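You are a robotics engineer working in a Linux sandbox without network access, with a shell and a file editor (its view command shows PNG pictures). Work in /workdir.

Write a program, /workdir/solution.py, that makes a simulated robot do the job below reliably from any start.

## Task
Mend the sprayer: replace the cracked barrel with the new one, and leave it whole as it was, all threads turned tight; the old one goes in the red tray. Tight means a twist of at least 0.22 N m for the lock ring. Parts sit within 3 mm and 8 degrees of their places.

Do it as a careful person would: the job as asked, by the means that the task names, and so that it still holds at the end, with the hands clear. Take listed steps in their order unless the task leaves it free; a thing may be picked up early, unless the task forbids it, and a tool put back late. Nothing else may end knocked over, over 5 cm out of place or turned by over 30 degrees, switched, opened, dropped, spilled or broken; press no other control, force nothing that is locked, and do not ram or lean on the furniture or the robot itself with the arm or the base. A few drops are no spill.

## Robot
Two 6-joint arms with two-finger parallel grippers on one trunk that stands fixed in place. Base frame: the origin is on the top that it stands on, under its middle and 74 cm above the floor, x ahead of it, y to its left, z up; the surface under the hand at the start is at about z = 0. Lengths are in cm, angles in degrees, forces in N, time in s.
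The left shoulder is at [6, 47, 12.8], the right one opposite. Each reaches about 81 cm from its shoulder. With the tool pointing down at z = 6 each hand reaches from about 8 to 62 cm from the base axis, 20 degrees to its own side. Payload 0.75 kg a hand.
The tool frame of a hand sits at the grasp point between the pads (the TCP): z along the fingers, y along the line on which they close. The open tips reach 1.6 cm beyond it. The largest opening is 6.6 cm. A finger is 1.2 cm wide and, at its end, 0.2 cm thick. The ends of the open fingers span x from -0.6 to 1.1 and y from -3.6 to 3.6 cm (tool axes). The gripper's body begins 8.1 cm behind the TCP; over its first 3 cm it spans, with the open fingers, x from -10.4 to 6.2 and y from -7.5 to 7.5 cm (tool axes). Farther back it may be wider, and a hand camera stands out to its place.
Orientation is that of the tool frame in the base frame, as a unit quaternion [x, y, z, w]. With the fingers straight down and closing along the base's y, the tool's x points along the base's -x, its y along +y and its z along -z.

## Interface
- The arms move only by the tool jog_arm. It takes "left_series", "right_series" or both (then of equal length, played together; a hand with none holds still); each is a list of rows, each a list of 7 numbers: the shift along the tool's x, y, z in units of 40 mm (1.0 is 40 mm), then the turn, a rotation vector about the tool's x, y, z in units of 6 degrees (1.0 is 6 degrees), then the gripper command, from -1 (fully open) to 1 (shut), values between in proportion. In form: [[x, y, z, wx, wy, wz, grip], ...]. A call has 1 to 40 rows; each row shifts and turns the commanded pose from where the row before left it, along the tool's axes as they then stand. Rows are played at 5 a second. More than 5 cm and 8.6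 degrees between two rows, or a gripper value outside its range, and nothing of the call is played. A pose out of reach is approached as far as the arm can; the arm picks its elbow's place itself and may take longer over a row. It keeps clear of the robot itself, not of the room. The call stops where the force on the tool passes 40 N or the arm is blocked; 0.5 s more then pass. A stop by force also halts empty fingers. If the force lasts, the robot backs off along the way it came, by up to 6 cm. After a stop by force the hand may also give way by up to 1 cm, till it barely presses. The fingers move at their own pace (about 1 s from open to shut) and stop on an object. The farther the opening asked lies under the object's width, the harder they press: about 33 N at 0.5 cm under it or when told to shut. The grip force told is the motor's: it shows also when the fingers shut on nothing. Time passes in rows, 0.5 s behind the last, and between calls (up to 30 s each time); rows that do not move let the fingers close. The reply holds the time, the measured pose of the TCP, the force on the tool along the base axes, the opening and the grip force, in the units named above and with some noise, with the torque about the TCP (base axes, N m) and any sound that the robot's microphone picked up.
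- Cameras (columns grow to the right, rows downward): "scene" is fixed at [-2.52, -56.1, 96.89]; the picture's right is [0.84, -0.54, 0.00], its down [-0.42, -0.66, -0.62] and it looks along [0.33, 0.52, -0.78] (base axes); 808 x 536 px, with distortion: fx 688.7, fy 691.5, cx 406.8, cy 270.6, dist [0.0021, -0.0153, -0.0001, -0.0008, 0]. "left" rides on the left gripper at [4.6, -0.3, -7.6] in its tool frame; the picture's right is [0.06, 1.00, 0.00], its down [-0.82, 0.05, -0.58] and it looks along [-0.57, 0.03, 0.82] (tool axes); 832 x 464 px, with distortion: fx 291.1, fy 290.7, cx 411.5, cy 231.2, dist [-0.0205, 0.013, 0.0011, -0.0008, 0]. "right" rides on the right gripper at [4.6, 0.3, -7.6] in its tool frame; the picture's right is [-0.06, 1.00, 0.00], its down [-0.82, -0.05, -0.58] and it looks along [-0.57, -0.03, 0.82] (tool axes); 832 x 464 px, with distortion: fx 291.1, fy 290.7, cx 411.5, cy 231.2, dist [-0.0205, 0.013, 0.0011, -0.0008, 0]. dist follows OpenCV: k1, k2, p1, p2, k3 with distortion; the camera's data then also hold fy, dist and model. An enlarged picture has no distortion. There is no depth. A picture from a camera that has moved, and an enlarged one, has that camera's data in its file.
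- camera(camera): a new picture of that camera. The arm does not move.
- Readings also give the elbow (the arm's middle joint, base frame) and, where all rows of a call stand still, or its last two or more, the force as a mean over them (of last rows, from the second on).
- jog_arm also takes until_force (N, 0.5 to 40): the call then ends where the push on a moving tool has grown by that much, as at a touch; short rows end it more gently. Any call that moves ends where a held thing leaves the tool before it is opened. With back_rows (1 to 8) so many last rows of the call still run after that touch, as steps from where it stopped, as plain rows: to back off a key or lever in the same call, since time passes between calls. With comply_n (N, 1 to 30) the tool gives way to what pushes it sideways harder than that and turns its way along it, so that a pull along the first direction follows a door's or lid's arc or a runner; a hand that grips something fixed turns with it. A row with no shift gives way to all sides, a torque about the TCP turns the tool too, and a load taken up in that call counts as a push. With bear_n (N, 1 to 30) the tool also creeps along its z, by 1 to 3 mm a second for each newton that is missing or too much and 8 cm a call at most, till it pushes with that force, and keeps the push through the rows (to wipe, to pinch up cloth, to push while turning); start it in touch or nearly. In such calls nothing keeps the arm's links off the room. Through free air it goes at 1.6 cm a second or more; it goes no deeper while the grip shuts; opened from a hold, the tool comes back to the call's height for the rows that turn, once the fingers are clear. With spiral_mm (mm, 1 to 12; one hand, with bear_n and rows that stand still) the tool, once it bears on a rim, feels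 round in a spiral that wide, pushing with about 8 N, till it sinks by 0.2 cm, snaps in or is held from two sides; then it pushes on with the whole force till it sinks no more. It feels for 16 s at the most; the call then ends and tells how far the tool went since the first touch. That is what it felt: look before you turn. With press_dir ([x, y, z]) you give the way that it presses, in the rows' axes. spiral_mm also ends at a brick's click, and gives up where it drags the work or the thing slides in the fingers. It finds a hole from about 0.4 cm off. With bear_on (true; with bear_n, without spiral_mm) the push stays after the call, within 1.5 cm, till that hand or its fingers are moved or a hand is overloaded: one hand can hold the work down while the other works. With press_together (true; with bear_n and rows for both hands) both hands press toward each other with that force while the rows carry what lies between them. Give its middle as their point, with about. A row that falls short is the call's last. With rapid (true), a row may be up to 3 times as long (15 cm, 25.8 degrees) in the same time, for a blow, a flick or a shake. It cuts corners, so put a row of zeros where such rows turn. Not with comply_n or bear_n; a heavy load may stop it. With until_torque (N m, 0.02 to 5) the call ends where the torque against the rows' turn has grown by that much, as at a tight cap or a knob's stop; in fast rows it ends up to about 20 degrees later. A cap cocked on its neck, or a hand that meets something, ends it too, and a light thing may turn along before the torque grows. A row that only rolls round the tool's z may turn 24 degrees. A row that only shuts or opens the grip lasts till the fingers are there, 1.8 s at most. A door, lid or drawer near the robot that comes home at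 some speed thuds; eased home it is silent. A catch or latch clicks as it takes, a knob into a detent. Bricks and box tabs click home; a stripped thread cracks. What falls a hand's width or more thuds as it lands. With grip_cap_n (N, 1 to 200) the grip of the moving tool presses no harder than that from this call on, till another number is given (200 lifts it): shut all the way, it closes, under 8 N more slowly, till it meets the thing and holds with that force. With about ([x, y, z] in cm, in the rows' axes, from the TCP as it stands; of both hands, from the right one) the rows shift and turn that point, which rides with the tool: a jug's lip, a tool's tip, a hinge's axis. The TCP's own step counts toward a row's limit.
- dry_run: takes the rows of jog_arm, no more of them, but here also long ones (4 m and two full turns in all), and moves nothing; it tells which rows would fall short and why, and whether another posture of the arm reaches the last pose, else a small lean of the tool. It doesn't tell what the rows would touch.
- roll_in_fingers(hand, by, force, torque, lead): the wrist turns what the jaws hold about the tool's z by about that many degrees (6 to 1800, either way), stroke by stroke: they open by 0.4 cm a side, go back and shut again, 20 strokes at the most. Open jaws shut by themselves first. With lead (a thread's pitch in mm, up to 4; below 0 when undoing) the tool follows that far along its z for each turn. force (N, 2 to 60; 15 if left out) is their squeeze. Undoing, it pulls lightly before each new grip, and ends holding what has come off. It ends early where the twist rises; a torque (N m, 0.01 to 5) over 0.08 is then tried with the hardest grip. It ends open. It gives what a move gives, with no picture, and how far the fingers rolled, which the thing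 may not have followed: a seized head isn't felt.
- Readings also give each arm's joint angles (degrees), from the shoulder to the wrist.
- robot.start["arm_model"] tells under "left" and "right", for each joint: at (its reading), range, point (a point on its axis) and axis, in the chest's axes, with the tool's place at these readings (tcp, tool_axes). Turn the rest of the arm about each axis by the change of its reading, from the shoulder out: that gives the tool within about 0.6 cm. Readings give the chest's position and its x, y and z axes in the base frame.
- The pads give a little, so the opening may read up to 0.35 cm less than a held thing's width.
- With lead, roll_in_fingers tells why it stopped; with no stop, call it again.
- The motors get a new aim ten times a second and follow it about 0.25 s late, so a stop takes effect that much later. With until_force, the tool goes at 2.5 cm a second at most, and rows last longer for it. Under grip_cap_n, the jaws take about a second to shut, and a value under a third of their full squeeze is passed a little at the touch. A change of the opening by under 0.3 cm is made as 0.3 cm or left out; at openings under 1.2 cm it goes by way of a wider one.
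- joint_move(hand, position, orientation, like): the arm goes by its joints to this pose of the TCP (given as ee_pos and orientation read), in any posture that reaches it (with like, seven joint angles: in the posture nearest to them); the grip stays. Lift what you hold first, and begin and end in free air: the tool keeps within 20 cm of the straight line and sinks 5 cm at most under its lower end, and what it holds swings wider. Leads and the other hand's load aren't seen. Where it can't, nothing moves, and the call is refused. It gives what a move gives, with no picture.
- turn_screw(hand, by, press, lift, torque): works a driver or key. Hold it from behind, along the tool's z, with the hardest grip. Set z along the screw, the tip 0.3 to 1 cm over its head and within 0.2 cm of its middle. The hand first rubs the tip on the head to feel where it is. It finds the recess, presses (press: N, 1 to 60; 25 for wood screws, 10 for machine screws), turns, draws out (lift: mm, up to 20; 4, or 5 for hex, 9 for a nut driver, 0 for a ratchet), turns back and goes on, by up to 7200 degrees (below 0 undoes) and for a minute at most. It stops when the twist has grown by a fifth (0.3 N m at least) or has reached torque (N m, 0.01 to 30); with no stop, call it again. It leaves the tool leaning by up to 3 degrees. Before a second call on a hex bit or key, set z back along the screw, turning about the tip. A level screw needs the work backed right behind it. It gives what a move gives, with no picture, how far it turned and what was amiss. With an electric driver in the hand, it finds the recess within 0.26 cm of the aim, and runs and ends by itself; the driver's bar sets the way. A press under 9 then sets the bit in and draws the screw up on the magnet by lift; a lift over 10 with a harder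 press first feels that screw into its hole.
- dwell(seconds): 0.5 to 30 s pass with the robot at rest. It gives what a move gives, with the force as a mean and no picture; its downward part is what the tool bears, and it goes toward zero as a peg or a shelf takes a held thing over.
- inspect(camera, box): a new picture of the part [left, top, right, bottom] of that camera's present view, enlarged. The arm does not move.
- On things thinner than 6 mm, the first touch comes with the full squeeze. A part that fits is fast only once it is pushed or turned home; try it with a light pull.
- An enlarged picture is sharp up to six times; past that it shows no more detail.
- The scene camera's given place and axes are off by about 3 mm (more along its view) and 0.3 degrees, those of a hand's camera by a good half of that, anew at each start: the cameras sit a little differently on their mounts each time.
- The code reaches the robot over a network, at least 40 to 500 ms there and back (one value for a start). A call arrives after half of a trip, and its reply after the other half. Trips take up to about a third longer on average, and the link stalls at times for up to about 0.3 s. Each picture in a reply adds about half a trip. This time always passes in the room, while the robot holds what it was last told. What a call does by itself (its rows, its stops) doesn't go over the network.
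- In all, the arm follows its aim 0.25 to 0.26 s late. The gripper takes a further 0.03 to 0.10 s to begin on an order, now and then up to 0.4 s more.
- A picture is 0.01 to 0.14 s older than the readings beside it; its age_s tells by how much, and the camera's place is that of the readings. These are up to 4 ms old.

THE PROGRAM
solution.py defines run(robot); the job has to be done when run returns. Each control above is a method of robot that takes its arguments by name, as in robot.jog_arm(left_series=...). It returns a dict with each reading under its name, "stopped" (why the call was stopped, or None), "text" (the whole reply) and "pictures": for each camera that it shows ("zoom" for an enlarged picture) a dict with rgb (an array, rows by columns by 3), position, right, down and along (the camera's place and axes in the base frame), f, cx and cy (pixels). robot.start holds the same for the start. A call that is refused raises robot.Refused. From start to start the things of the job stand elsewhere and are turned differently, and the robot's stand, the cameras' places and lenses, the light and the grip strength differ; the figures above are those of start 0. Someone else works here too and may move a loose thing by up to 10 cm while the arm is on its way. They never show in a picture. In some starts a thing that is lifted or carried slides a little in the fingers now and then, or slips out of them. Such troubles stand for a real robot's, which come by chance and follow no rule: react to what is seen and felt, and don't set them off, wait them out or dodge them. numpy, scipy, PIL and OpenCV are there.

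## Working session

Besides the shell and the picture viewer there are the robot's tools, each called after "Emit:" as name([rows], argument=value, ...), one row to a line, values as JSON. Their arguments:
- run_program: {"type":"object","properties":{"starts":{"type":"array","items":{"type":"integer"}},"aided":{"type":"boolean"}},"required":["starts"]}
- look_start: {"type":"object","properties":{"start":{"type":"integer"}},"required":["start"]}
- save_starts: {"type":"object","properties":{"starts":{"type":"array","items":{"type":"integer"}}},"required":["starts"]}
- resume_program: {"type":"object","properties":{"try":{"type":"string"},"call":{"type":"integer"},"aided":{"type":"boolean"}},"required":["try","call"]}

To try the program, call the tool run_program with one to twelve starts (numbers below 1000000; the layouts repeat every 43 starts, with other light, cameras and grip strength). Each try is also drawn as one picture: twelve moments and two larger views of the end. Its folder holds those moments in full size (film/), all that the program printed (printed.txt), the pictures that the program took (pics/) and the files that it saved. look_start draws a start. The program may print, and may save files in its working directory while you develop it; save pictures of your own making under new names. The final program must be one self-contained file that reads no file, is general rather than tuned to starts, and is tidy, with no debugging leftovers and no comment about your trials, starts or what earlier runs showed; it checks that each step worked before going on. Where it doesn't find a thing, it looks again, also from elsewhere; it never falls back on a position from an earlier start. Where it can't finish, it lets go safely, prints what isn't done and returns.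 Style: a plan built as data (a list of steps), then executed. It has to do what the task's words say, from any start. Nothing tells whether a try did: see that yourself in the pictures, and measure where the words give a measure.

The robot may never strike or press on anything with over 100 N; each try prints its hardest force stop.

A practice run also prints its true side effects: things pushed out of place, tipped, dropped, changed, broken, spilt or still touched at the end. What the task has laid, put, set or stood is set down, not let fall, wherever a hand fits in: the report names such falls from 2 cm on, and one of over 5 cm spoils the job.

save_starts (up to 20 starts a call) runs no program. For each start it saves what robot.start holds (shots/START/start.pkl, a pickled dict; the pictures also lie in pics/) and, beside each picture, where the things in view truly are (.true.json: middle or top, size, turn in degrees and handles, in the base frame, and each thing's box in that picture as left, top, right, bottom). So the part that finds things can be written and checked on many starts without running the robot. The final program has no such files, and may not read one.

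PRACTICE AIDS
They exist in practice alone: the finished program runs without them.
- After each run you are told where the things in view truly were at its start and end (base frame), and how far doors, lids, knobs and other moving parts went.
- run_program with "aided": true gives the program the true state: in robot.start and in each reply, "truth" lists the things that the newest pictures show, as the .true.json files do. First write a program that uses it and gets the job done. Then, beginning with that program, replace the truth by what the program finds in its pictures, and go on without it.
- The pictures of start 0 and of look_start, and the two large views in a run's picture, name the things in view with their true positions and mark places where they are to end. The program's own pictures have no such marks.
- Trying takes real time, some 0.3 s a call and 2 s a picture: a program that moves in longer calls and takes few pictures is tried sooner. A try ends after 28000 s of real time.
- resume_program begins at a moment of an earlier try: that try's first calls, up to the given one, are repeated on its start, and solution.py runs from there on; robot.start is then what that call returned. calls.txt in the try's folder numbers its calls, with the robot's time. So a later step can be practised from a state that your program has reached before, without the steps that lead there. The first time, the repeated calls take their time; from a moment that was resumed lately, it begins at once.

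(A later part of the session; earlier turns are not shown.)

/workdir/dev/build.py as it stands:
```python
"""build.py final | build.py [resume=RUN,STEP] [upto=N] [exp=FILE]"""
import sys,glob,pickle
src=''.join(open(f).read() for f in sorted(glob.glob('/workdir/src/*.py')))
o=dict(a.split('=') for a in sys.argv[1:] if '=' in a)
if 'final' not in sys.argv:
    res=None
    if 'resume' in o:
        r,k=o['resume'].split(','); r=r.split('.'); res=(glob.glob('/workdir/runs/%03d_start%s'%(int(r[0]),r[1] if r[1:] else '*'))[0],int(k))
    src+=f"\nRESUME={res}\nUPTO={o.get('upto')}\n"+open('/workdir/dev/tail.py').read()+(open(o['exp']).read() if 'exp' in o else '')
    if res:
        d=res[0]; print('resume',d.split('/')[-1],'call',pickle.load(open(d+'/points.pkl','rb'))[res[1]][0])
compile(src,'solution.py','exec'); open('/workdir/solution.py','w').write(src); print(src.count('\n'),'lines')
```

Emit:
run_program(starts=[20,21,22,23,24,25,26,27,28,29,30,31], aided=false)

```text
start 20: the program ran to its end; ended at 648 s after 312 calls; force stops 0; side effects: none; picture: runs/032_start20/film.png
truly, at the start (base frame, cm): hand sprayer middle [24.1, -11.8, 7.9], turned -132.0 degrees; barrel middle [30.4, -36.5, 1.7], turned 4.0 degrees; dosing cup middle [24.2, -11.7, 18.5], turned -132.0 degrees; lock ring middle [24.2, -11.7, 15.9], turned -132.0 degrees; scrap top [30.2, 13.8, 0.4], turned -118.0 degrees; trap funnel middle [22.8, -45.1, 2.2], turned -91.0 degrees; trap bucket middle [29.4, -60.0, 4.3], turned -90.0 degrees; trap roof middle [38.4, -45.0, 0.9], turned -90.0 degrees; leaflet middle [56.5, -60.0, 13.3], turned -90.0 degrees; leaflet middle [57.5, 46.0, 69.3], turned -90.0 degrees; lure basket middle [23.9, -77.5, 2.2], turned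 -90.0 degrees
truly, at the end (base frame, cm): hand sprayer middle [23.3, -12.0, 7.9], turned -131.0 degrees; dosing cup middle [23.4, -11.8, 18.5], turned -131.0 degrees; lock ring middle [23.4, -11.9, 15.9], turned 108.0 degrees; cracked barrel middle [30.0, 13.9, 5.7], turned -134.0 degrees; scrap top [30.3, 13.8, 0.4], turned -118.0 degrees; trap funnel middle [22.8, -45.1, 2.2], turned -91.0 degrees; trap bucket middle [29.4, -60.0, 4.3], turned -90.0 degrees; trap roof middle [38.4, -45.0, 0.9], turned -90.0 degrees; leaflet middle [56.5, -60.0, 13.3], turned -90.0 degrees; leaflet middle [57.5, 46.0, 69.3], turned -90.0 degrees; lure basket middle [23.9, -77.5, 2.2], turned -90.0 degrees
done: look over the table
done: choose a place to work
done: bring the new barrel within reach
done: slide the sprayer there and steady it
done: take off the dosing cup
done: take out the plunger
done: unscrew the lock ring
done: put the cracked barrel in the red tray
done: put in the new barrel
done: put on the lock ring
done: turn the lock ring tight
done: put in the plunger
done: put on the dosing cup
done: slide the sprayer back
done: see that the cracked barrel is still in the tray
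done: take the hands clear

start 21: the program ran to its end; ended at 553 s after 310 calls; force stops 0; side effects: none; picture: runs/032_start21/film.png
truly, at the start (base frame, cm): hand sprayer middle [22.5, -16.4, 7.9], turned -88.0 degrees; barrel middle [37.9, -8.3, 5.3], turned 67.0 degrees; dosing cup middle [22.5, -16.3, 18.5], turned -88.0 degrees; lock ring middle [22.5, -16.3, 15.9], turned -88.0 degrees; scrap top [24.4, 7.7, 0.4], turned -88.0 degrees; trap funnel middle [27.9, -45.0, 2.2], turned -90.0 degrees; trap roof middle [43.4, -45.0, 0.9], turned -90.0 degrees; trap bucket middle [34.4, -60.0, 4.3], turned -90.0 degrees; leaflet middle [58.0, -6.9, 13.3], turned -89.0 degrees
truly, at the end (base frame, cm): hand sprayer middle [23.7, -16.4, 7.9], turned -90.0 degrees; dosing cup middle [23.7, -16.3, 18.5], turned -89.0 degrees; lock ring middle [23.7, -16.2, 15.9], turned -99.0 degrees; cracked barrel middle [24.6, 7.9, 5.7], turned -72.0 degrees; scrap top [24.5, 7.8, 0.4], turned -88.0 degrees; trap funnel middle [27.9, -45.0, 2.2], turned -90.0 degrees; trap bucket middle [34.4, -60.0, 4.3], turned -90.0 degrees; trap roof middle [43.4, -45.0, 0.9], turned -90.0 degrees; leaflet middle [61.5, -60.0, 13.3], turned -90.0 degrees; lure basket middle [28.9, -77.5, 2.2], turned -90.0 degrees
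done: look over the table
done: choose a place to work
done: bring the new barrel within reach
done: slide the sprayer there and steady it
done: take off the dosing cup
done: take out the plunger
done: unscrew the lock ring
done: put the cracked barrel in the red tray
done: put in the new barrel
done: put on the lock ring
done: turn the lock ring tight
done: put in the plunger
done: put on the dosing cup
done: slide the sprayer back
done: see that the cracked barrel is still in the tray
done: take the hands clear

start 22: the program ran to its end; ended at 541 s after 310 calls; force stops 0; side effects: none; picture: runs/032_start22/film.png
truly, at the start (base frame, cm): hand sprayer middle [24.7, 4.8, 7.9], turned -124.0 degrees; barrel middle [23.3, -13.5, 5.3], turned 10.0 degrees; dosing cup middle [24.8, 4.9, 18.5], turned -124.0 degrees; lock ring middle [24.8, 4.9, 15.9], turned -124.0 degrees; scrap top [26.6, 27.5, 0.4], turned -86.0 degrees; trap bucket middle [29.4, -40.0, 4.3], turned -90.0 degrees; lure basket middle [23.9, -57.5, 2.2], turned -90.0 degrees; red tray middle [26.6, 27.5, 1.2], turned -86.0 degrees; leaflet middle [54.8, 12.4, 13.3], turned -93.0 degrees; leaflet middle [56.5, -40.0, 13.3], turned -90.0 degrees; trap funnel middle [22.9, -25.0, 2.2], turned -90.0 degrees; trap roof middle [38.4, -25.0, 0.9], turned -90.0 degrees
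truly, at the end (base frame, cm): hand sprayer middle [25.0, 5.6, 7.9], turned -123.0 degrees; dosing cup middle [25.0, 5.7, 18.5], turned -123.0 degrees; lock ring middle [25.1, 5.7, 15.9], turned -123.0 degrees; cracked barrel middle [26.7, 27.4, 5.7], turned -131.0 degrees; scrap top [26.6, 27.5, 0.4], turned -86.0 degrees; trap bucket middle [29.4, -40.0, 4.3], turned -90.0 degrees; lure basket middle [23.9, -57.5, 2.2], turned -90.0 degrees; leaflet middle [56.5, -40.0, 13.3], turned -90.0 degrees; red tray middle [26.6, 27.5, 1.2], turned -86.0 degrees; trap funnel middle [22.9, -25.0, 2.2], turned -90.0 degrees; trap roof middle [38.4, -25.0, 0.9], turned -90.0 degrees
done: look over the table
done: choose a place to work
done: bring the new barrel within reach
done: slide the sprayer there and steady it
done: take off the dosing cup
done: take out the plunger
unscrew the lock ring: the left arm was stopped: stopped in row 8 (left hand): the arm was blocked; the commanded pose is now the measured one
done: unscrew the lock ring
done: put the cracked barrel in the red tray
done: put in the new barrel
done: put on the lock ring
done: turn the lock ring tight
done: put in the plunger
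done: put on the dosing cup
done: slide the sprayer back
done: see that the cracked barrel is still in the tray
done: take the hands clear

start 23: the program ran to its end; ended at 574 s after 301 calls; force stops 0; side effects: none; picture: runs/032_start23/film.png
truly, at the start (base frame, cm): hand sprayer middle [25.8, 6.4, 7.9], turned -113.0 degrees; barrel middle [43.3, -13.6, 5.3], turned 128.0 degrees; dosing cup middle [25.9, 6.5, 18.5], turned -113.0 degrees; lock ring middle [25.9, 6.5, 15.9], turned -113.0 degrees; scrap top [16.8, 28.8, 0.4], turned -96.0 degrees; trap bucket middle [24.4, -45.0, 4.3], turned -90.0 degrees; leaflet middle [51.5, -45.0, 13.3], turned -90.0 degrees; leaflet middle [50.2, 14.7, 13.3], turned -95.0 degrees; trap roof middle [33.4, -30.0, 0.9], turned -90.0 degrees; trap funnel middle [17.9, -30.0, 2.2], turned -90.0 degrees; red tray middle [16.8, 28.8, 1.2], turned -96.0 degrees
truly, at the end (base frame, cm): hand sprayer middle [26.1, 6.8, 7.9], turned -113.0 degrees; dosing cup middle [26.1, 6.9, 18.5], turned -112.0 degrees; lock ring middle [26.1, 6.9, 15.9], turned -139.0 degrees; cracked barrel middle [16.7, 28.7, 5.7], turned -109.0 degrees; scrap top [16.8, 28.8, 0.4], turned -96.0 degrees; trap bucket middle [24.4, -45.0, 4.3], turned -90.0 degrees; leaflet middle [51.5, -45.0, 13.3], turned -90.0 degrees; trap funnel middle [17.9, -30.0, 2.2], turned -90.0 degrees; trap roof middle [33.4, -30.0, 0.9], turned -90.0 degrees; red tray middle [16.8, 28.8, 1.2], turned -96.0 degrees; leaflet middle [52.5, 61.0, 69.3], turned -90.0 degrees; leaflet middle [50.2, 14.7, 13.3], turned -95.0 degrees
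done: look over the table
done: choose a place to work
done: bring the new barrel within reach
done: slide the sprayer there and steady it
done: take off the dosing cup
done: take out the plunger
done: unscrew the lock ring
done: put the cracked barrel in the red tray
done: put in the new barrel
done: put on the lock ring
done: turn the lock ring tight
done: put in the plunger
done: put on the dosing cup
done: slide the sprayer back
done: see that the cracked barrel is still in the tray
done: take the hands clear

start 24: the program ran to its end; ended at 543 s after 311 calls; force stops 0; side effects: none; picture: runs/032_start24/film.png
truly, at the start (base frame, cm): hand sprayer middle [25.0, 2.8, 7.9], turned -109.0 degrees; barrel middle [13.1, -14.4, 5.3], turned -89.0 degrees; dosing cup middle [25.1, 2.9, 18.5], turned -109.0 degrees; lock ring middle [25.1, 2.9, 15.9], turned -109.0 degrees; scrap top [25.4, 27.7, 0.4], turned -123.0 degrees; trap bucket middle [29.4, -45.0, 4.3], turned -90.0 degrees; red tray middle [25.4, 27.7, 1.2], turned -123.0 degrees; lure basket middle [23.9, -62.5, 2.2], turned -90.0 degrees; trap funnel middle [22.9, -30.0, 2.2], turned -90.0 degrees; leaflet middle [56.5, -45.0, 13.3], turned -90.0 degrees; leaflet middle [52.4, 5.4, 13.3], turned -91.0 degrees; trap roof middle [38.4, -30.0, 0.9], turned -90.0 degrees
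truly, at the end (base frame, cm): hand sprayer middle [24.4, 2.7, 7.9], turned -109.0 degrees; dosing cup middle [24.4, 2.8, 18.5], turned -109.0 degrees; lock ring middle [24.4, 2.8, 15.9], turned -129.0 degrees; cracked barrel middle [24.1, 28.7, 5.7], turned -79.0 degrees; scrap top [25.4, 27.7, 0.4], turned -123.0 degrees; trap bucket middle [29.4, -45.0, 4.3], turned -90.0 degrees; lure basket middle [23.9, -62.5, 2.2], turned -90.0 degrees; trap funnel middle [22.9, -30.0, 2.2], turned -90.0 degrees; leaflet middle [56.5, -45.0, 13.3], turned -90.0 degrees; trap roof middle [38.4, -30.0, 0.9], turned -90.0 degrees; red tray middle [25.4, 27.7, 1.2], turned -123.0 degrees
done: look over the table
done: choose a place to work
done: bring the new barrel within reach
done: slide the sprayer there and steady it
done: take off the dosing cup
done: take out the plunger
done: unscrew the lock ring
done: put the cracked barrel in the red tray
done: put in the new barrel
done: put on the lock ring
done: turn the lock ring tight
done: put in the plunger
done: put on the dosing cup
done: slide the sprayer back
done: see that the cracked barrel is still in the tray
done: take the hands clear

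start 25: the program ran to its end; ended at 631 s after 317 calls; force stops 0; side effects: none; picture: runs/032_start25/film.png
truly, at the start (base frame, cm): hand sprayer middle [20.1, -5.0, 7.9], turned -100.0 degrees; barrel middle [13.7, -22.7, 5.3], turned -64.0 degrees; dosing cup middle [20.1, -4.9, 18.5], turned -100.0 degrees; lock ring middle [20.1, -4.9, 15.9], turned -100.0 degrees; scrap top [16.1, 16.9, 0.4], turned -78.0 degrees; trap bucket middle [24.4, -50.0, 4.3], turned -90.0 degrees; leaflet middle [51.5, -50.0, 13.3], turned -90.0 degrees; trap roof middle [33.4, -35.0, 0.9], turned -90.0 degrees; trap funnel middle [17.9, -35.0, 2.2], turned -90.0 degrees
truly, at the end (base frame, cm): hand sprayer middle [19.7, -5.1, 7.9], turned -99.0 degrees; dosing cup middle [19.7, -5.0, 18.5], turned -98.0 degrees; lock ring middle [19.7, -5.0, 15.9], turned -113.0 degrees; cracked barrel middle [16.1, 17.1, 5.7], turned -92.0 degrees; scrap top [16.1, 16.9, 0.4], turned -78.0 degrees; trap bucket middle [24.4, -50.0, 4.3], turned -90.0 degrees; leaflet middle [51.5, -50.0, 13.3], turned -90.0 degrees; trap funnel middle [17.9, -35.0, 2.2], turned -90.0 degrees; trap roof middle [33.4, -35.0, 0.9], turned -90.0 degrees; lure basket middle [18.9, -67.5, 2.2], turned -90.0 degrees
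done: look over the table
done: choose a place to work
done: bring the new barrel within reach
done: slide the sprayer there and steady it
done: take off the dosing cup
done: take out the plunger
done: unscrew the lock ring
done: put the cracked barrel in the red tray
done: put in the new barrel
done: put on the lock ring
done: turn the lock ring tight
done: put in the plunger
done: put on the dosing cup
done: slide the sprayer back
done: see that the cracked barrel is still in the tray
done: take the hands clear

start 26: the program ran to its end; ended at 672 s after 337 calls; force stops 0; side effects: none; picture: runs/032_start26/film.png
truly, at the start (base frame, cm): hand sprayer middle [19.9, -9.8, 7.9], turned -100.0 degrees; barrel middle [32.1, -36.8, 1.8], turned -14.0 degrees; dosing cup middle [19.9, -9.6, 18.5], turned -100.0 degrees; lock ring middle [19.9, -9.6, 15.9], turned -100.0 degrees; scrap top [26.3, 11.6, 0.4], turned -80.0 degrees; trap funnel middle [22.9, -45.0, 2.2], turned -90.0 degrees; trap bucket middle [29.4, -60.0, 4.3], turned -90.0 degrees; trap roof middle [38.4, -45.0, 0.9], turned -90.0 degrees; leaflet middle [56.5, -60.0, 13.3], turned -90.0 degrees; lure basket middle [23.9, -77.5, 2.2], turned -90.0 degrees
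truly, at the end (base frame, cm): hand sprayer middle [17.4, -10.0, 7.9], turned -85.0 degrees; dosing cup middle [17.4, -9.9, 18.5], turned -83.0 degrees; lock ring middle [17.4, -9.9, 15.9], turned -121.0 degrees; cracked barrel middle [27.0, 12.3, 5.7], turned -68.0 degrees; scrap top [27.0, 12.2, 0.4], turned -79.0 degrees; trap funnel middle [22.9, -45.0, 2.2], turned -90.0 degrees; trap bucket middle [29.4, -60.0, 4.3], turned -90.0 degrees; trap roof middle [38.4, -45.0, 0.9], turned -90.0 degrees; leaflet middle [56.5, -60.0, 13.3], turned -90.0 degrees; lure basket middle [23.9, -77.5, 2.2], turned -90.0 degrees
done: look over the table
done: choose a place to work
done: bring the new barrel within reach
done: slide the sprayer there and steady it
done: take off the dosing cup
done: take out the plunger
unscrew the lock ring: the left arm was stopped: stopped in row 5 (left hand): the held thing left the tool; the commanded pose is now the measured one
done: unscrew the lock ring
done: put the cracked barrel in the red tray
done: put in the new barrel
done: put on the lock ring
done: turn the lock ring tight
done: put in the plunger
done: put on the dosing cup
done: slide the sprayer back
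done: see that the cracked barrel is still in the tray
done: take the hands clear

start 27: the program ran to its end; ended at 112 s after 40 calls; force stops 0; side effects: none; picture: runs/032_start27/film.png
truly, at the start (base frame, cm): hand sprayer middle [31.5, 7.5, 7.9], turned -20.0 degrees; barrel middle [19.6, -13.3, 5.3], turned 145.0 degrees; dosing cup middle [31.4, 7.6, 18.5], turned -20.0 degrees; lock ring middle [31.4, 7.6, 15.9], turned -20.0 degrees; scrap top [32.6, 28.1, 0.4], turned -112.0 degrees; trap bucket middle [34.4, -40.0, 4.3], turned -90.0 degrees; lure basket middle [28.9, -57.5, 2.2], turned -90.0 degrees; red tray middle [32.6, 28.1, 1.2], turned -112.0 degrees; trap funnel middle [27.9, -25.0, 2.2], turned -90.0 degrees; leaflet middle [61.5, -40.0, 13.3], turned -90.0 degrees; leaflet middle [60.1, 22.7, 13.3], turned -86.0 degrees; trap roof middle [43.4, -25.0, 0.9], turned -90.0 degrees
truly, at the end (base frame, cm): hand sprayer middle [31.5, 7.5, 7.9], turned -20.0 degrees; barrel middle [19.6, -13.3, 5.3], turned 145.0 degrees; dosing cup middle [31.4, 7.6, 18.5], turned -20.0 degrees; lock ring middle [31.4, 7.6, 15.9], turned -20.0 degrees; scrap top [32.6, 28.1, 0.4], turned -112.0 degrees; trap bucket middle [34.4, -40.0, 4.3], turned -90.0 degrees; lure basket middle [28.9, -57.5, 2.2], turned -90.0 degrees; trap funnel middle [27.9, -25.0, 2.2], turned -90.0 degrees; red tray middle [32.6, 28.1, 1.2], turned -112.0 degrees; leaflet middle [61.5, -40.0, 13.3], turned -90.0 degrees; trap roof middle [43.4, -25.0, 0.9], turned -90.0 degrees
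done: look over the table
choose a place to work: there is no place where both hands reach the sprayer
choose a place to work: there is no place where both hands reach the sprayer
choose a place to work: there is no place where both hands reach the sprayer
choose a place to work: there is no place where both hands reach the sprayer
choose a place to work: there is no place where both hands reach the sprayer
choose a place to work: there is no place where both hands reach the sprayer
not done: choose a place to work; bring the new barrel within reach; slide the sprayer there and steady it; take off the dosing cup; take out the plunger; unscrew the lock ring; put the cracked barrel in the red tray; put in the new barrel; put on the lock ring; turn the lock ring tight; put in the plunger; put on the dosing cup; slide the sprayer back; see that the cracked barrel is still in the tray; take the hands clear

start 28: the program ran to its end; ended at 664 s after 307 calls; force stops 0; side effects: none; picture: runs/032_start28/film.png
truly, at the start (base frame, cm): hand sprayer middle [26.8, -2.1, 7.9], turned -113.0 degrees; barrel middle [30.2, -27.0, 2.0], turned 3.0 degrees; dosing cup middle [26.9, -2.0, 18.5], turned -113.0 degrees; lock ring middle [26.9, -2.0, 15.9], turned -113.0 degrees; scrap top [19.3, 18.9, 0.4], turned -77.0 degrees; trap bucket middle [24.4, -50.0, 4.3], turned -90.0 degrees; leaflet middle [51.5, -50.0, 13.3], turned -90.0 degrees; red tray middle [19.3, 18.9, 1.2], turned -77.0 degrees; leaflet middle [52.0, 11.6, 13.3], turned -89.0 degrees; trap roof middle [33.4, -35.0, 0.9], turned -90.0 degrees; trap funnel middle [17.9, -35.0, 2.2], turned -90.0 degrees; lure basket middle [18.9, -67.5, 2.2], turned -90.0 degrees
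truly, at the end (base frame, cm): hand sprayer middle [25.5, -2.7, 7.9], turned -112.0 degrees; dosing cup middle [25.6, -2.6, 18.5], turned -111.0 degrees; lock ring middle [25.6, -2.6, 15.9], turned -126.0 degrees; cracked barrel middle [19.2, 18.7, 5.7], turned -92.0 degrees; scrap top [19.3, 18.9, 0.4], turned -77.0 degrees; trap bucket middle [24.4, -50.0, 4.3], turned -90.0 degrees; leaflet middle [51.5, -50.0, 13.3], turned -90.0 degrees; trap funnel middle [17.9, -35.0, 2.2], turned -90.0 degrees; trap roof middle [33.4, -35.0, 0.9], turned -90.0 degrees; lure basket middle [18.9, -67.5, 2.2], turned -90.0 degrees; red tray middle [19.3, 18.9, 1.2], turned -77.0 degrees
done: look over the table
done: choose a place to work
done: bring the new barrel within reach
done: slide the sprayer there and steady it
done: take off the dosing cup
done: take out the plunger
done: unscrew the lock ring
done: put the cracked barrel in the red tray
done: put in the new barrel
done: put on the lock ring
done: turn the lock ring tight
done: put in the plunger
done: put on the dosing cup
done: slide the sprayer back
done: see that the cracked barrel is still in the tray
done: take the hands clear

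start 29: the program ran to its end; ended at 581 s after 305 calls; force stops 0; side effects: none; picture: runs/032_start29/film.png
truly, at the start (base frame, cm): hand sprayer middle [28.2, 3.4, 7.9], turned -91.0 degrees; barrel middle [11.7, -5.9, 5.3], turned 101.0 degrees; dosing cup middle [28.2, 3.5, 18.5], turned -91.0 degrees; lock ring middle [28.2, 3.5, 15.9], turned -91.0 degrees; scrap top [20.3, 27.6, 0.4], turned -104.0 degrees; red tray middle [20.3, 27.6, 1.2], turned -104.0 degrees; leaflet middle [49.7, 4.9, 13.3], turned -87.0 degrees; trap funnel middle [17.9, -30.0, 2.2], turned -90.0 degrees; trap roof middle [33.4, -30.0, 0.9], turned -90.0 degrees
truly, at the end (base frame, cm): hand sprayer middle [28.5, 2.9, 7.9], turned -92.0 degrees; dosing cup middle [28.5, 3.1, 18.5], turned -92.0 degrees; lock ring middle [28.5, 3.1, 15.9], turned -96.0 degrees; cracked barrel middle [20.5, 27.6, 5.7], turned -88.0 degrees; scrap top [20.3, 27.6, 0.4], turned -104.0 degrees; trap bucket middle [24.4, -45.0, 4.3], turned -90.0 degrees; leaflet middle [51.5, -45.0, 13.3], turned -90.0 degrees; lure basket middle [18.9, -62.5, 2.2], turned -90.0 degrees; trap funnel middle [17.9, -30.0, 2.2], turned -90.0 degrees; trap roof middle [33.4, -30.0, 0.9], turned -90.0 degrees; red tray middle [20.3, 27.6, 1.2], turned -104.0 degrees
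done: look over the table
done: choose a place to work
done: bring the new barrel within reach
done: slide the sprayer there and steady it
done: take off the dosing cup
done: take out the plunger
done: unscrew the lock ring
done: put the cracked barrel in the red tray
done: put in the new barrel
done: put on the lock ring
done: turn the lock ring tight
done: put in the plunger
done: put on the dosing cup
done: slide the sprayer back
done: see that the cracked barrel is still in the tray
done: take the hands clear

start 30: the program ran to its end; ended at 416 s after 264 calls; force stops 0; side effects: none; picture: runs/032_start30/film.png
truly, at the start (base frame, cm): hand sprayer middle [21.2, -6.0, 7.9], turned -92.0 degrees; barrel middle [8.9, -13.9, 5.3], turned 25.0 degrees; dosing cup middle [21.2, -5.9, 18.5], turned -92.0 degrees; lock ring middle [21.2, -5.9, 15.9], turned -92.0 degrees; scrap top [18.8, 14.0, 0.4], turned -88.0 degrees; trap bucket middle [24.4, -50.0, 4.3], turned -90.0 degrees; leaflet middle [51.5, -50.0, 13.3], turned -90.0 degrees; trap roof middle [33.4, -35.0, 0.9], turned -90.0 degrees; trap funnel middle [17.9, -35.0, 2.2], turned -90.0 degrees
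truly, at the end (base frame, cm): hand sprayer middle [10.8, 3.2, 7.9], turned -90.0 degrees; barrel middle [10.8, 3.5, 12.6], turned 29.0 degrees; pump plunger middle [29.4, 39.1, 4.5], turned -44.0 degrees; dosing cup middle [1.6, 19.0, 2.1], turned -104.0 degrees; lock ring middle [2.3, 31.5, 1.3], turned -83.0 degrees; cracked barrel middle [18.7, 14.0, 5.7], turned -72.0 degrees; trap bucket middle [24.4, -50.0, 4.3], turned -90.0 degrees; leaflet middle [51.5, -50.0, 13.3], turned -90.0 degrees; trap funnel middle [17.9, -35.0, 2.2], turned -90.0 degrees; trap roof middle [33.4, -35.0, 0.9], turned -90.0 degrees; lure basket middle [18.9, -67.5, 2.2], turned -90.0 degrees
done: look over the table
done: choose a place to work
done: bring the new barrel within reach
done: slide the sprayer there and steady it
done: take off the dosing cup
done: take out the plunger
done: unscrew the lock ring
done: put the cracked barrel in the red tray
done: put in the new barrel
put on the lock ring: the lock ring isn't where it was
put on the lock ring: the fingers didn't close on the lock ring
put on the lock ring: the fingers didn't close on the lock ring
put on the lock ring: the fingers didn't close on the lock ring
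put on the lock ring: the fingers didn't close on the lock ring
put on the lock ring: the fingers didn't close on the lock ring
not done: put on the lock ring; turn the lock ring tight; put in the plunger; put on the dosing cup; slide the sprayer back; see that the cracked barrel is still in the tray; take the hands clear

start 31: the program ran to its end; ended at 657 s after 300 calls; force stops 0; side effects: none; picture: runs/032_start31/film.png
truly, at the start (base frame, cm): hand sprayer middle [23.2, 12.3, 7.9], turned -64.0 degrees; barrel middle [18.4, -11.5, 5.3], turned -161.0 degrees; dosing cup middle [23.1, 12.4, 18.5], turned -64.0 degrees; lock ring middle [23.1, 12.4, 15.9], turned -64.0 degrees; scrap top [41.7, 8.8, 0.4], turned 12.0 degrees; trap bucket middle [34.4, -45.0, 4.3], turned -90.0 degrees; lure basket middle [28.9, -62.5, 2.2], turned -90.0 degrees; trap funnel middle [27.9, -30.0, 2.2], turned -90.0 degrees; trap roof middle [43.4, -30.0, 0.9], turned -90.0 degrees; leaflet middle [61.5, -45.0, 13.3], turned -90.0 degrees; red tray middle [41.7, 8.8, 1.2], turned 12.0 degrees; leaflet middle [60.0, 9.6, 13.3], turned -91.0 degrees
truly, at the end (base frame, cm): hand sprayer middle [23.1, 12.6, 7.9], turned -66.0 degrees; dosing cup middle [23.1, 12.7, 18.5], turned -66.0 degrees; lock ring middle [23.1, 12.7, 15.9], turned -68.0 degrees; cracked barrel middle [41.8, 8.6, 5.7], turned -63.0 degrees; scrap top [41.7, 8.8, 0.4], turned 12.0 degrees; trap bucket middle [34.4, -45.0, 4.3], turned -90.0 degrees; lure basket middle [28.9, -62.5, 2.2], turned -90.0 degrees; trap funnel middle [27.9, -30.0, 2.2], turned -90.0 degrees; trap roof middle [43.4, -30.0, 0.9], turned -90.0 degrees; leaflet middle [61.5, -45.0, 13.3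], turned -90.0 degrees
done: look over the table
done: choose a place to work
done: bring the new barrel within reach
done: slide the sprayer there and steady it
done: take off the dosing cup
done: take out the plunger
done: unscrew the lock ring
done: put the cracked barrel in the red tray
done: put in the new barrel
done: put on the lock ring
done: turn the lock ring tight
done: put in the plunger
done: put on the dosing cup
done: slide the sprayer back
done: see that the cracked barrel is still in the tray
done: take the hands clear
```

```bash
cd /workdir && cp solution.py tmp/final_032.py
cd dev && python3 build.py; ls ../runs/032_start30 ../runs/032_start30/pics | head -40
```

```text
2115 lines
../runs/032_start30:
calls.txt
film
film.png
pics
printed.txt
solution.py

../runs/032_start30/pics:
000_left.json
000_left.png
000_right.json
000_right.png
000_scene.json
000_scene.png
001_scene.json
001_scene.png
004_right.json
004_right.png
008_left.json
008_left.png
010_left.json
010_left.png
014_right.json
014_right.png
015_scene.json
015_scene.png
019_left.json
019_left.png
023_left.json
023_left.png
033_left.json
033_left.png
040_left.json
040_left.png
043_scene.json
043_scene.png
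046_right.json
046_right.png
047_right.json
```

View /workdir/runs/032_start27/film.png

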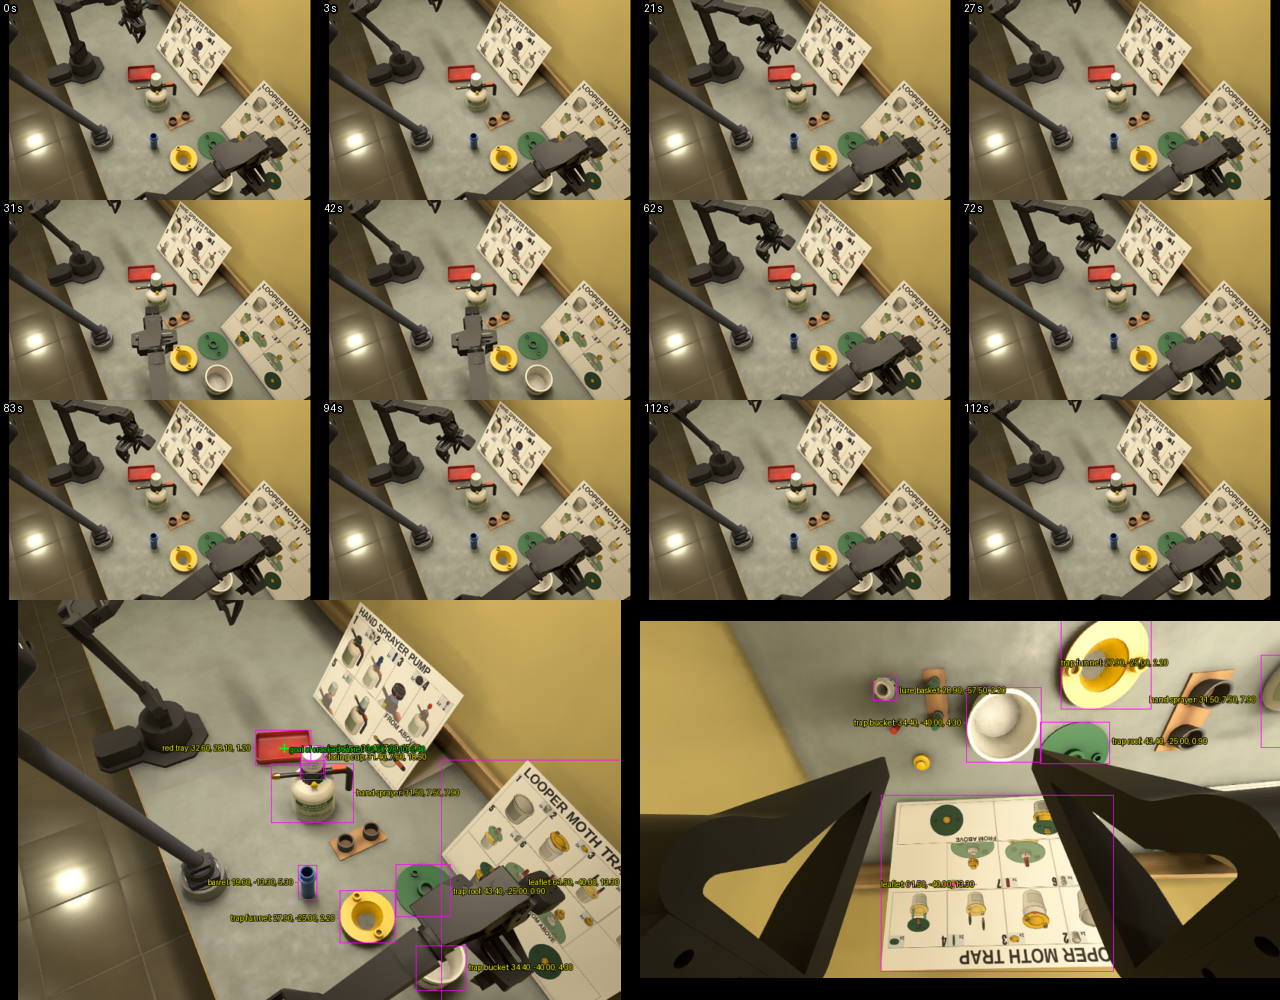

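View /workdir/runs/032_start30/film.png

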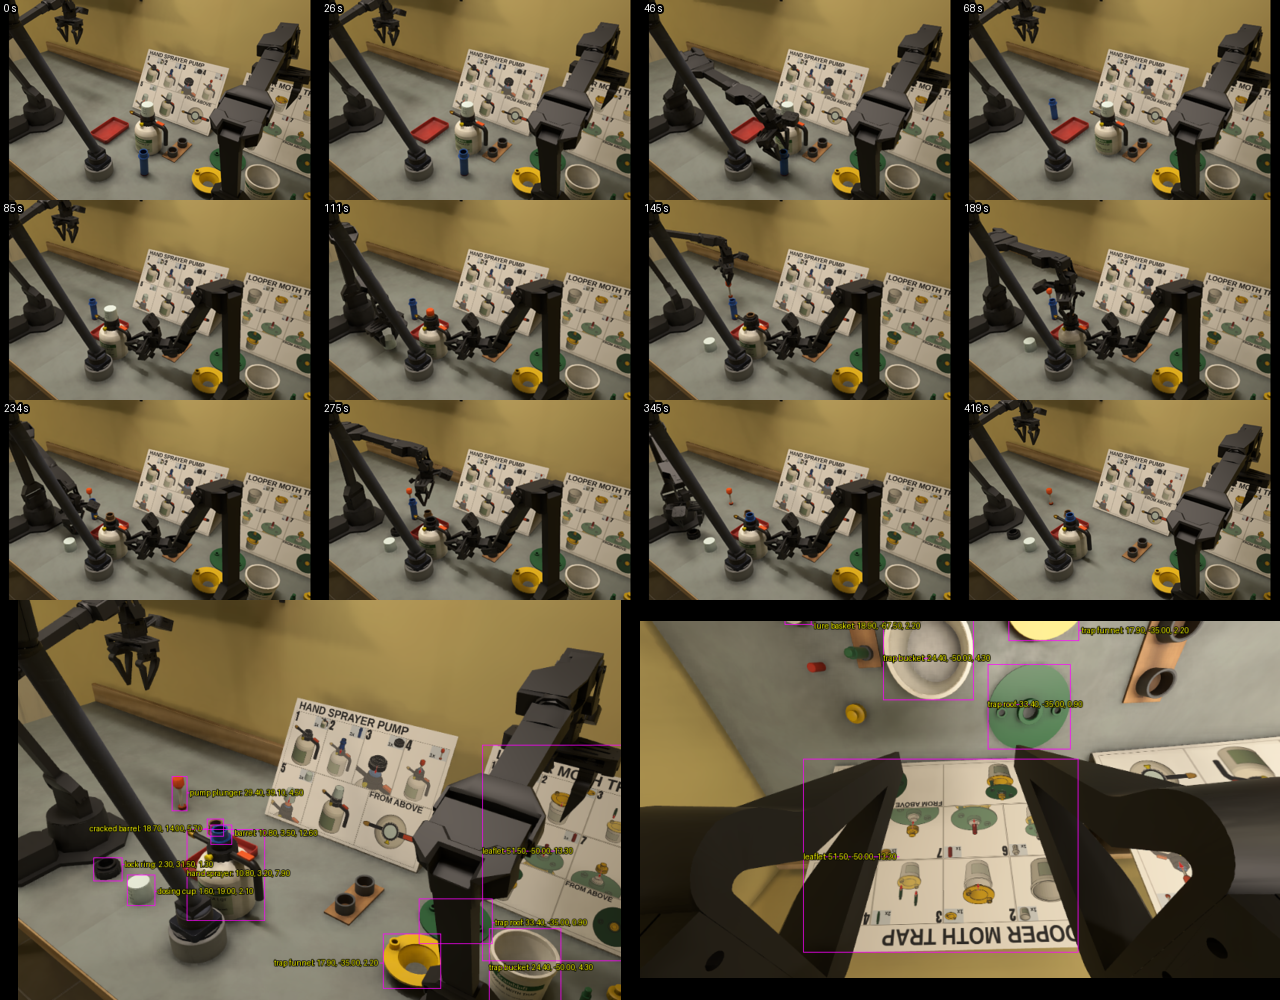

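Emit:
run_program(starts=[27,30,22,26], aided=true)

```text
start 27: the program ran to its end; ended at 105 s after 40 calls; force stops 0; side effects: none; picture: runs/033_start27/film.png
truly, at the start (base frame, cm): hand sprayer middle [31.5, 7.5, 7.9], turned -20.0 degrees; barrel middle [19.6, -13.3, 5.3], turned 145.0 degrees; dosing cup middle [31.4, 7.6, 18.5], turned -20.0 degrees; lock ring middle [31.4, 7.6, 15.9], turned -20.0 degrees; scrap top [32.6, 28.1, 0.4], turned -112.0 degrees; trap bucket middle [34.4, -40.0, 4.3], turned -90.0 degrees; lure basket middle [28.9, -57.5, 2.2], turned -90.0 degrees; red tray middle [32.6, 28.1, 1.2], turned -112.0 degrees; trap funnel middle [27.9, -25.0, 2.2], turned -90.0 degrees; leaflet middle [61.5, -40.0, 13.3], turned -90.0 degrees; leaflet middle [60.1, 22.7, 13.3], turned -86.0 degrees; trap roof middle [43.4, -25.0, 0.9], turned -90.0 degrees
truly, at the end (base frame, cm): hand sprayer middle [31.5, 7.5, 7.9], turned -20.0 degrees; barrel middle [19.6, -13.3, 5.3], turned 145.0 degrees; dosing cup middle [31.4, 7.6, 18.5], turned -20.0 degrees; lock ring middle [31.4, 7.6, 15.9], turned -20.0 degrees; scrap top [32.6, 28.1, 0.4], turned -112.0 degrees; trap bucket middle [34.4, -40.0, 4.3], turned -90.0 degrees; lure basket middle [28.9, -57.5, 2.2], turned -90.0 degrees; trap funnel middle [27.9, -25.0, 2.2], turned -90.0 degrees; red tray middle [32.6, 28.1, 1.2], turned -112.0 degrees; leaflet middle [61.5, -40.0, 13.3], turned -90.0 degrees; trap roof middle [43.4, -25.0, 0.9], turned -90.0 degrees
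choose a place to work: there is no place where both hands reach the sprayer
choose a place to work: there is no place where both hands reach the sprayer
choose a place to work: there is no place where both hands reach the sprayer
choose a place to work: there is no place where both hands reach the sprayer
choose a place to work: there is no place where both hands reach the sprayer
choose a place to work: there is no place where both hands reach the sprayer
not done: choose a place to work; bring the new barrel within reach; slide the sprayer there and steady it; take off the dosing cup; take out the plunger; unscrew the lock ring; put the cracked barrel in the red tray; put in the new barrel; put on the lock ring; turn the lock ring tight; put in the plunger; put on the dosing cup; slide the sprayer back; see that the cracked barrel is still in the tray; take the hands clear

start 30: the program ran to its end; ended at 523 s after 305 calls; force stops 0; side effects: none; picture: runs/033_start30/film.png
truly, at the start (base frame, cm): hand sprayer middle [21.2, -6.0, 7.9], turned -92.0 degrees; barrel middle [8.9, -13.9, 5.3], turned 25.0 degrees; dosing cup middle [21.2, -5.9, 18.5], turned -92.0 degrees; lock ring middle [21.2, -5.9, 15.9], turned -92.0 degrees; scrap top [18.8, 14.0, 0.4], turned -88.0 degrees; trap bucket middle [24.4, -50.0, 4.3], turned -90.0 degrees; leaflet middle [51.5, -50.0, 13.3], turned -90.0 degrees; trap roof middle [33.4, -35.0, 0.9], turned -90.0 degrees; trap funnel middle [17.9, -35.0, 2.2], turned -90.0 degrees
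truly, at the end (base frame, cm): hand sprayer middle [22.3, -5.8, 7.9], turned -93.0 degrees; dosing cup middle [22.3, -5.6, 18.5], turned -93.0 degrees; lock ring middle [22.3, -5.7, 15.9], turned -109.0 degrees; cracked barrel middle [18.9, 13.8, 5.7], turned -41.0 degrees; scrap top [18.9, 14.0, 0.4], turned -88.0 degrees; trap bucket middle [24.4, -50.0, 4.3], turned -90.0 degrees; leaflet middle [51.5, -50.0, 13.3], turned -90.0 degrees; trap funnel middle [17.9, -35.0, 2.2], turned -90.0 degrees; trap roof middle [33.4, -35.0, 0.9], turned -90.0 degrees; lure basket middle [18.9, -67.5, 2.2], turned -90.0 degrees

start 22: the program ran to its end; ended at 529 s after 297 calls; force stops 0; side effects: none; picture: runs/033_start22/film.png
truly, at the start (base frame, cm): hand sprayer middle [24.7, 4.8, 7.9], turned -124.0 degrees; barrel middle [23.3, -13.5, 5.3], turned 10.0 degrees; dosing cup middle [24.8, 4.9, 18.5], turned -124.0 degrees; lock ring middle [24.8, 4.9, 15.9], turned -124.0 degrees; scrap top [26.6, 27.5, 0.4], turned -86.0 degrees; trap bucket middle [29.4, -40.0, 4.3], turned -90.0 degrees; lure basket middle [23.9, -57.5, 2.2], turned -90.0 degrees; red tray middle [26.6, 27.5, 1.2], turned -86.0 degrees; leaflet middle [54.8, 12.4, 13.3], turned -93.0 degrees; leaflet middle [56.5, -40.0, 13.3], turned -90.0 degrees; trap funnel middle [22.9, -25.0, 2.2], turned -90.0 degrees; trap roof middle [38.4, -25.0, 0.9], turned -90.0 degrees
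truly, at the end (base frame, cm): hand sprayer middle [24.9, 5.5, 7.9], turned -123.0 degrees; dosing cup middle [24.9, 5.6, 18.5], turned -124.0 degrees; lock ring middle [24.9, 5.6, 15.9], turned -135.0 degrees; cracked barrel middle [26.6, 27.4, 5.7], turned -131.0 degrees; scrap top [26.6, 27.5, 0.4], turned -86.0 degrees; trap bucket middle [29.4, -40.0, 4.3], turned -90.0 degrees; lure basket middle [23.9, -57.5, 2.2], turned -90.0 degrees; leaflet middle [56.5, -40.0, 13.3], turned -90.0 degrees; trap funnel middle [22.9, -25.0, 2.2], turned -90.0 degrees; red tray middle [26.6, 27.5, 1.2], turned -86.0 degrees; trap roof middle [38.4, -25.0, 0.9], turned -90.0 degrees

start 26: the program ran to its end; ended at 632 s after 317 calls; force stops 0; side effects: none; picture: runs/033_start26/film.png
truly, at the start (base frame, cm): hand sprayer middle [19.9, -9.8, 7.9], turned -100.0 degrees; barrel middle [32.1, -36.8, 1.8], turned -14.0 degrees; dosing cup middle [19.9, -9.6, 18.5], turned -100.0 degrees; lock ring middle [19.9, -9.6, 15.9], turned -100.0 degrees; scrap top [26.3, 11.6, 0.4], turned -80.0 degrees; trap funnel middle [22.9, -45.0, 2.2], turned -90.0 degrees; trap bucket middle [29.4, -60.0, 4.3], turned -90.0 degrees; trap roof middle [38.4, -45.0, 0.9], turned -90.0 degrees; leaflet middle [56.5, -60.0, 13.3], turned -90.0 degrees; lure basket middle [23.9, -77.5, 2.2], turned -90.0 degrees
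truly, at the end (base frame, cm): hand sprayer middle [19.3, -9.6, 7.9], turned -98.0 degrees; dosing cup middle [19.3, -9.5, 18.5], turned -98.0 degrees; lock ring middle [19.3, -9.5, 15.9], turned -117.0 degrees; cracked barrel middle [26.5, 11.7, 5.7], turned -66.0 degrees; scrap top [26.3, 11.6, 0.4], turned -80.0 degrees; trap funnel middle [22.9, -45.0, 2.2], turned -90.0 degrees; trap bucket middle [29.4, -60.0, 4.3], turned -90.0 degrees; trap roof middle [38.4, -45.0, 0.9], turned -90.0 degrees; leaflet middle [56.5, -60.0, 13.3], turned -90.0 degrees; lure basket middle [23.9, -77.5, 2.2], turned -90.0 degrees
```

```bash
cd /workdir && cat runs/033_start27/trace.txt | cut -c1-200 | head -40; echo; sed -n '185,270p' runs/032_start30/calls.txt | cut -c1-200
```

```text
  0    0.0  mounts [ 0.28  0.04 -0.18] [ 0.18 -0.2   0.01]
  0    0.0  === STEP 0 look over the table real 0 s
  0    0.0  survey
  1    2.9   travel L <[29. 47. 33.] y180 t180.0> off [ 0.06  0.04 -0.1 ] 0.8 q [  1. -21.  92.  -1. 110.   0.]
  2    2.9    hunt sprayer q0.93 s1.00 <[31.46  7.6  -0.16] y-20 t0.5> 9.7s
  2    2.9   locate sprayer m0.93 q0.93 s1.00 [31.52  7.51  7.74] y-20.3 t0.5 TRUE [31.5, 7.5, 7.9] y-20 t0
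  2    2.9    hunt red tray q1.00 s0.79 <[32.84 28.37 -0.59] y68 t5.7> 0.6s
  2    2.9   locate red tray m1.00 q1.00 s0.79 [32.9  28.48  0.6 ] y68.5 t5.7 TRUE [32.6, 28.1, 1.2] y-112 t0
  2    2.9    hunt new barrel q0.92 s1.00 <[ 19.8  -13.13  -0.2 ] y-0 t1.3> 0.5s
  2    2.9   locate new barrel m0.91 q0.92 s1.00 [ 19.72 -13.21   5.1 ] y-0.1 t1.3 TRUE [19.6, -13.3, 5.3] y145 t0
  2    2.9   find sprayer [R]
  3   13.0    travel R <[23.78 -8.79 27.  ] y-115 t180.0> off [-0.08  0.04 -0.44] 1.4 q [ 66.  14.  64.  -1. 103.   0.]
  4   13.0    locate sprayer m0.89 q0.91 s1.00 [29.71  8.35  8.01] y-17.7 t2.9 TRUE [31.5, 7.5, 7.9] y-20 t0
  4   13.0    errors R [ 0.03 -0.01 -0.   -2.35  0.26  1.77]
  4   13.0   find sprayer [L]
  5   17.3    travel R <[ 29. -47.  33.] y180 t180.0> off [ 0.48 -0.09 -0.4 ] 1.1 q [ -1. -20.  92.   1. 109.  -1.]
  6   20.1    travel L <[25.1  17.41 27.  ] y123 t180.0> off [-0.03  0.08 -0.14] 1.1 q [-58.  -1.  83.   1.  98.  -0.]
  7   20.1    locate sprayer m0.95 q0.96 s1.00 [30.52  7.88  7.52] y-22.6 t2.0 TRUE [31.5, 7.5, 7.9] y-20 t0
  7   20.1    errors L [-0.05 -0.06 -0.22  1.07 -0.98 -2.16]
  7   20.1   find red tray [L]
  8   23.5    travel L <[23.01 35.28 21.  ] y145 t180.0> off [ 0.17 -0.23 -0.03] 0.5 q [-35. -29. 121.  -0.  88.   0.]
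  9   23.5    locate red tray m0.97 q0.98 s1.00 [33.27 28.12  0.78] y67.5 t2.8 TRUE [32.6, 28.1, 1.2] y-112 t0
  9   23.5   find new barrel
 10   26.6    travel L <[29. 47. 33.] y180 t180.0> off [-0.32 -0.04 -0.36] 0.7 q [  0. -22.  93.  -1. 109.   0.]
 11   29.6    travel R <[ 15.21 -24.33  21.  ] y-112 t180.0> off [ 0.28 -0.09 -0.1 ] 0.9 q [ 68. -21. 115.  -1.  87.   0.]
 12   29.6    locate new barrel m0.96 q1.00 s1.00 [ 19.76 -12.99   4.55] y-0.1 t0.6 TRUE [19.6, -13.3, 5.3] y145 t0
 13   29.6  PRINT done: look over the table
 13   29.6  === STEP 1 choose a place to work real 36 s
 13   29.6   TROUBLE there is no place where both hands reach the sprayer
 13   29.6  PRINT choose a place to work: there is no place where both hands reach the sprayer
 13   29.6  recover
 14   38.6   open L [] None [28.73 46.98 32.78] w6.60 F[-2.6 -0.6 -3.2] tw0.03 q6 0.4
 15   39.6   open R [] None [ 15.41 -24.5   20.79] w6.60 F[1.7 2.8 1.2] tw-0.02 q6 0.3
 16   41.8   find sprayer
 17   44.9    travel R <[ 29. -47.  33.] y180 t180.0> off [ 0.04  0.28 -0.48] 1.3 q [  0. -21.  92.   1. 110.   0.]
 18   47.7    travel L <[25.23 17.85 27.  ] y123 t180.0> off [ 0.01  0.49 -0.15] 1.1 q [-56.  -2.  84.   0.  98.  -0.]
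 19   47.7    locate sprayer m0.95 q0.95 s1.00 [31.92  7.81  7.92] y-20.2 t0.4 TRUE [31.5, 7.5, 7.9] y-20 t0
 19   47.7    errors L [-0.07 -0.05 -0.2   1.23 -1.06 -2.14]
 19   47.7  === STEP 1 choose a place to work real 54 s
 19   47.7   TROUBLE there is no place where both hands reach the sprayer

185 320.2 s camera
186 322.8 s jog_arm
187 324.7 s jog_arm
188 327.1 s jog_arm
189 327.1 s camera
190 332.3 s jog_arm
191 332.4 s camera
192 334.0 s jog_arm
193 335.0 s jog_arm
194 336.0 s jog_arm
195 336.9 s jog_arm
196 337.9 s jog_arm
197 337.9 s camera
198 338.8 s jog_arm
199 339.6 s jog_arm
200 340.4 s jog_arm
201 341.1 s jog_arm
202 341.9 s jog_arm
203 343.7 s jog_arm
204 345.2 s jog_arm
205 347.2 s jog_arm
206 348.5 s jog_arm
207 348.6 s camera
208 350.3 s jog_arm
209 351.2 s jog_arm
210 351.3 s camera
211 352.2 s jog_arm
212 352.9 s jog_arm
213 353.7 s jog_arm
214 354.5 s jog_arm
215 355.2 s jog_arm
216 357.0 s jog_arm
217 358.6 s jog_arm
218 360.5 s jog_arm
219 361.4 s jog_arm
220 361.4 s camera
221 363.1 s jog_arm
222 364.0 s jog_arm
223 365.0 s jog_arm
224 366.0 s jog_arm
225 366.9 s jog_arm
226 367.0 s camera
227 367.9 s jog_arm
228 368.6 s jog_arm
229 369.4 s jog_arm
230 370.2 s jog_arm
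231 370.9 s jog_arm
232 372.7 s jog_arm
233 374.3 s jog_arm
234 376.2 s jog_arm
235 377.4 s jog_arm
236 377.5 s camera
237 379.2 s jog_arm
238 380.2 s jog_arm
239 380.2 s camera
240 381.1 s jog_arm
241 381.8 s jog_arm
242 382.6 s jog_arm
243 383.4 s jog_arm
244 384.1 s jog_arm
245 386.3 s jog_arm
246 387.9 s jog_arm
247 389.9 s jog_arm
248 391.1 s jog_arm
249 391.2 s camera
250 392.8 s jog_arm
251 393.8 s jog_arm
252 393.9 s camera
253 394.8 s jog_arm
254 395.5 s jog_arm
255 396.3 s jog_arm
256 397.1 s jog_arm
257 397.8 s jog_arm
258 400.0 s jog_arm
259 401.6 s jog_arm
260 403.5 s jog_arm
261 404.7 s jog_arm
262 406.8 s jog_arm
263 411.4 s jog_arm
264 416.4 s jog_arm
```

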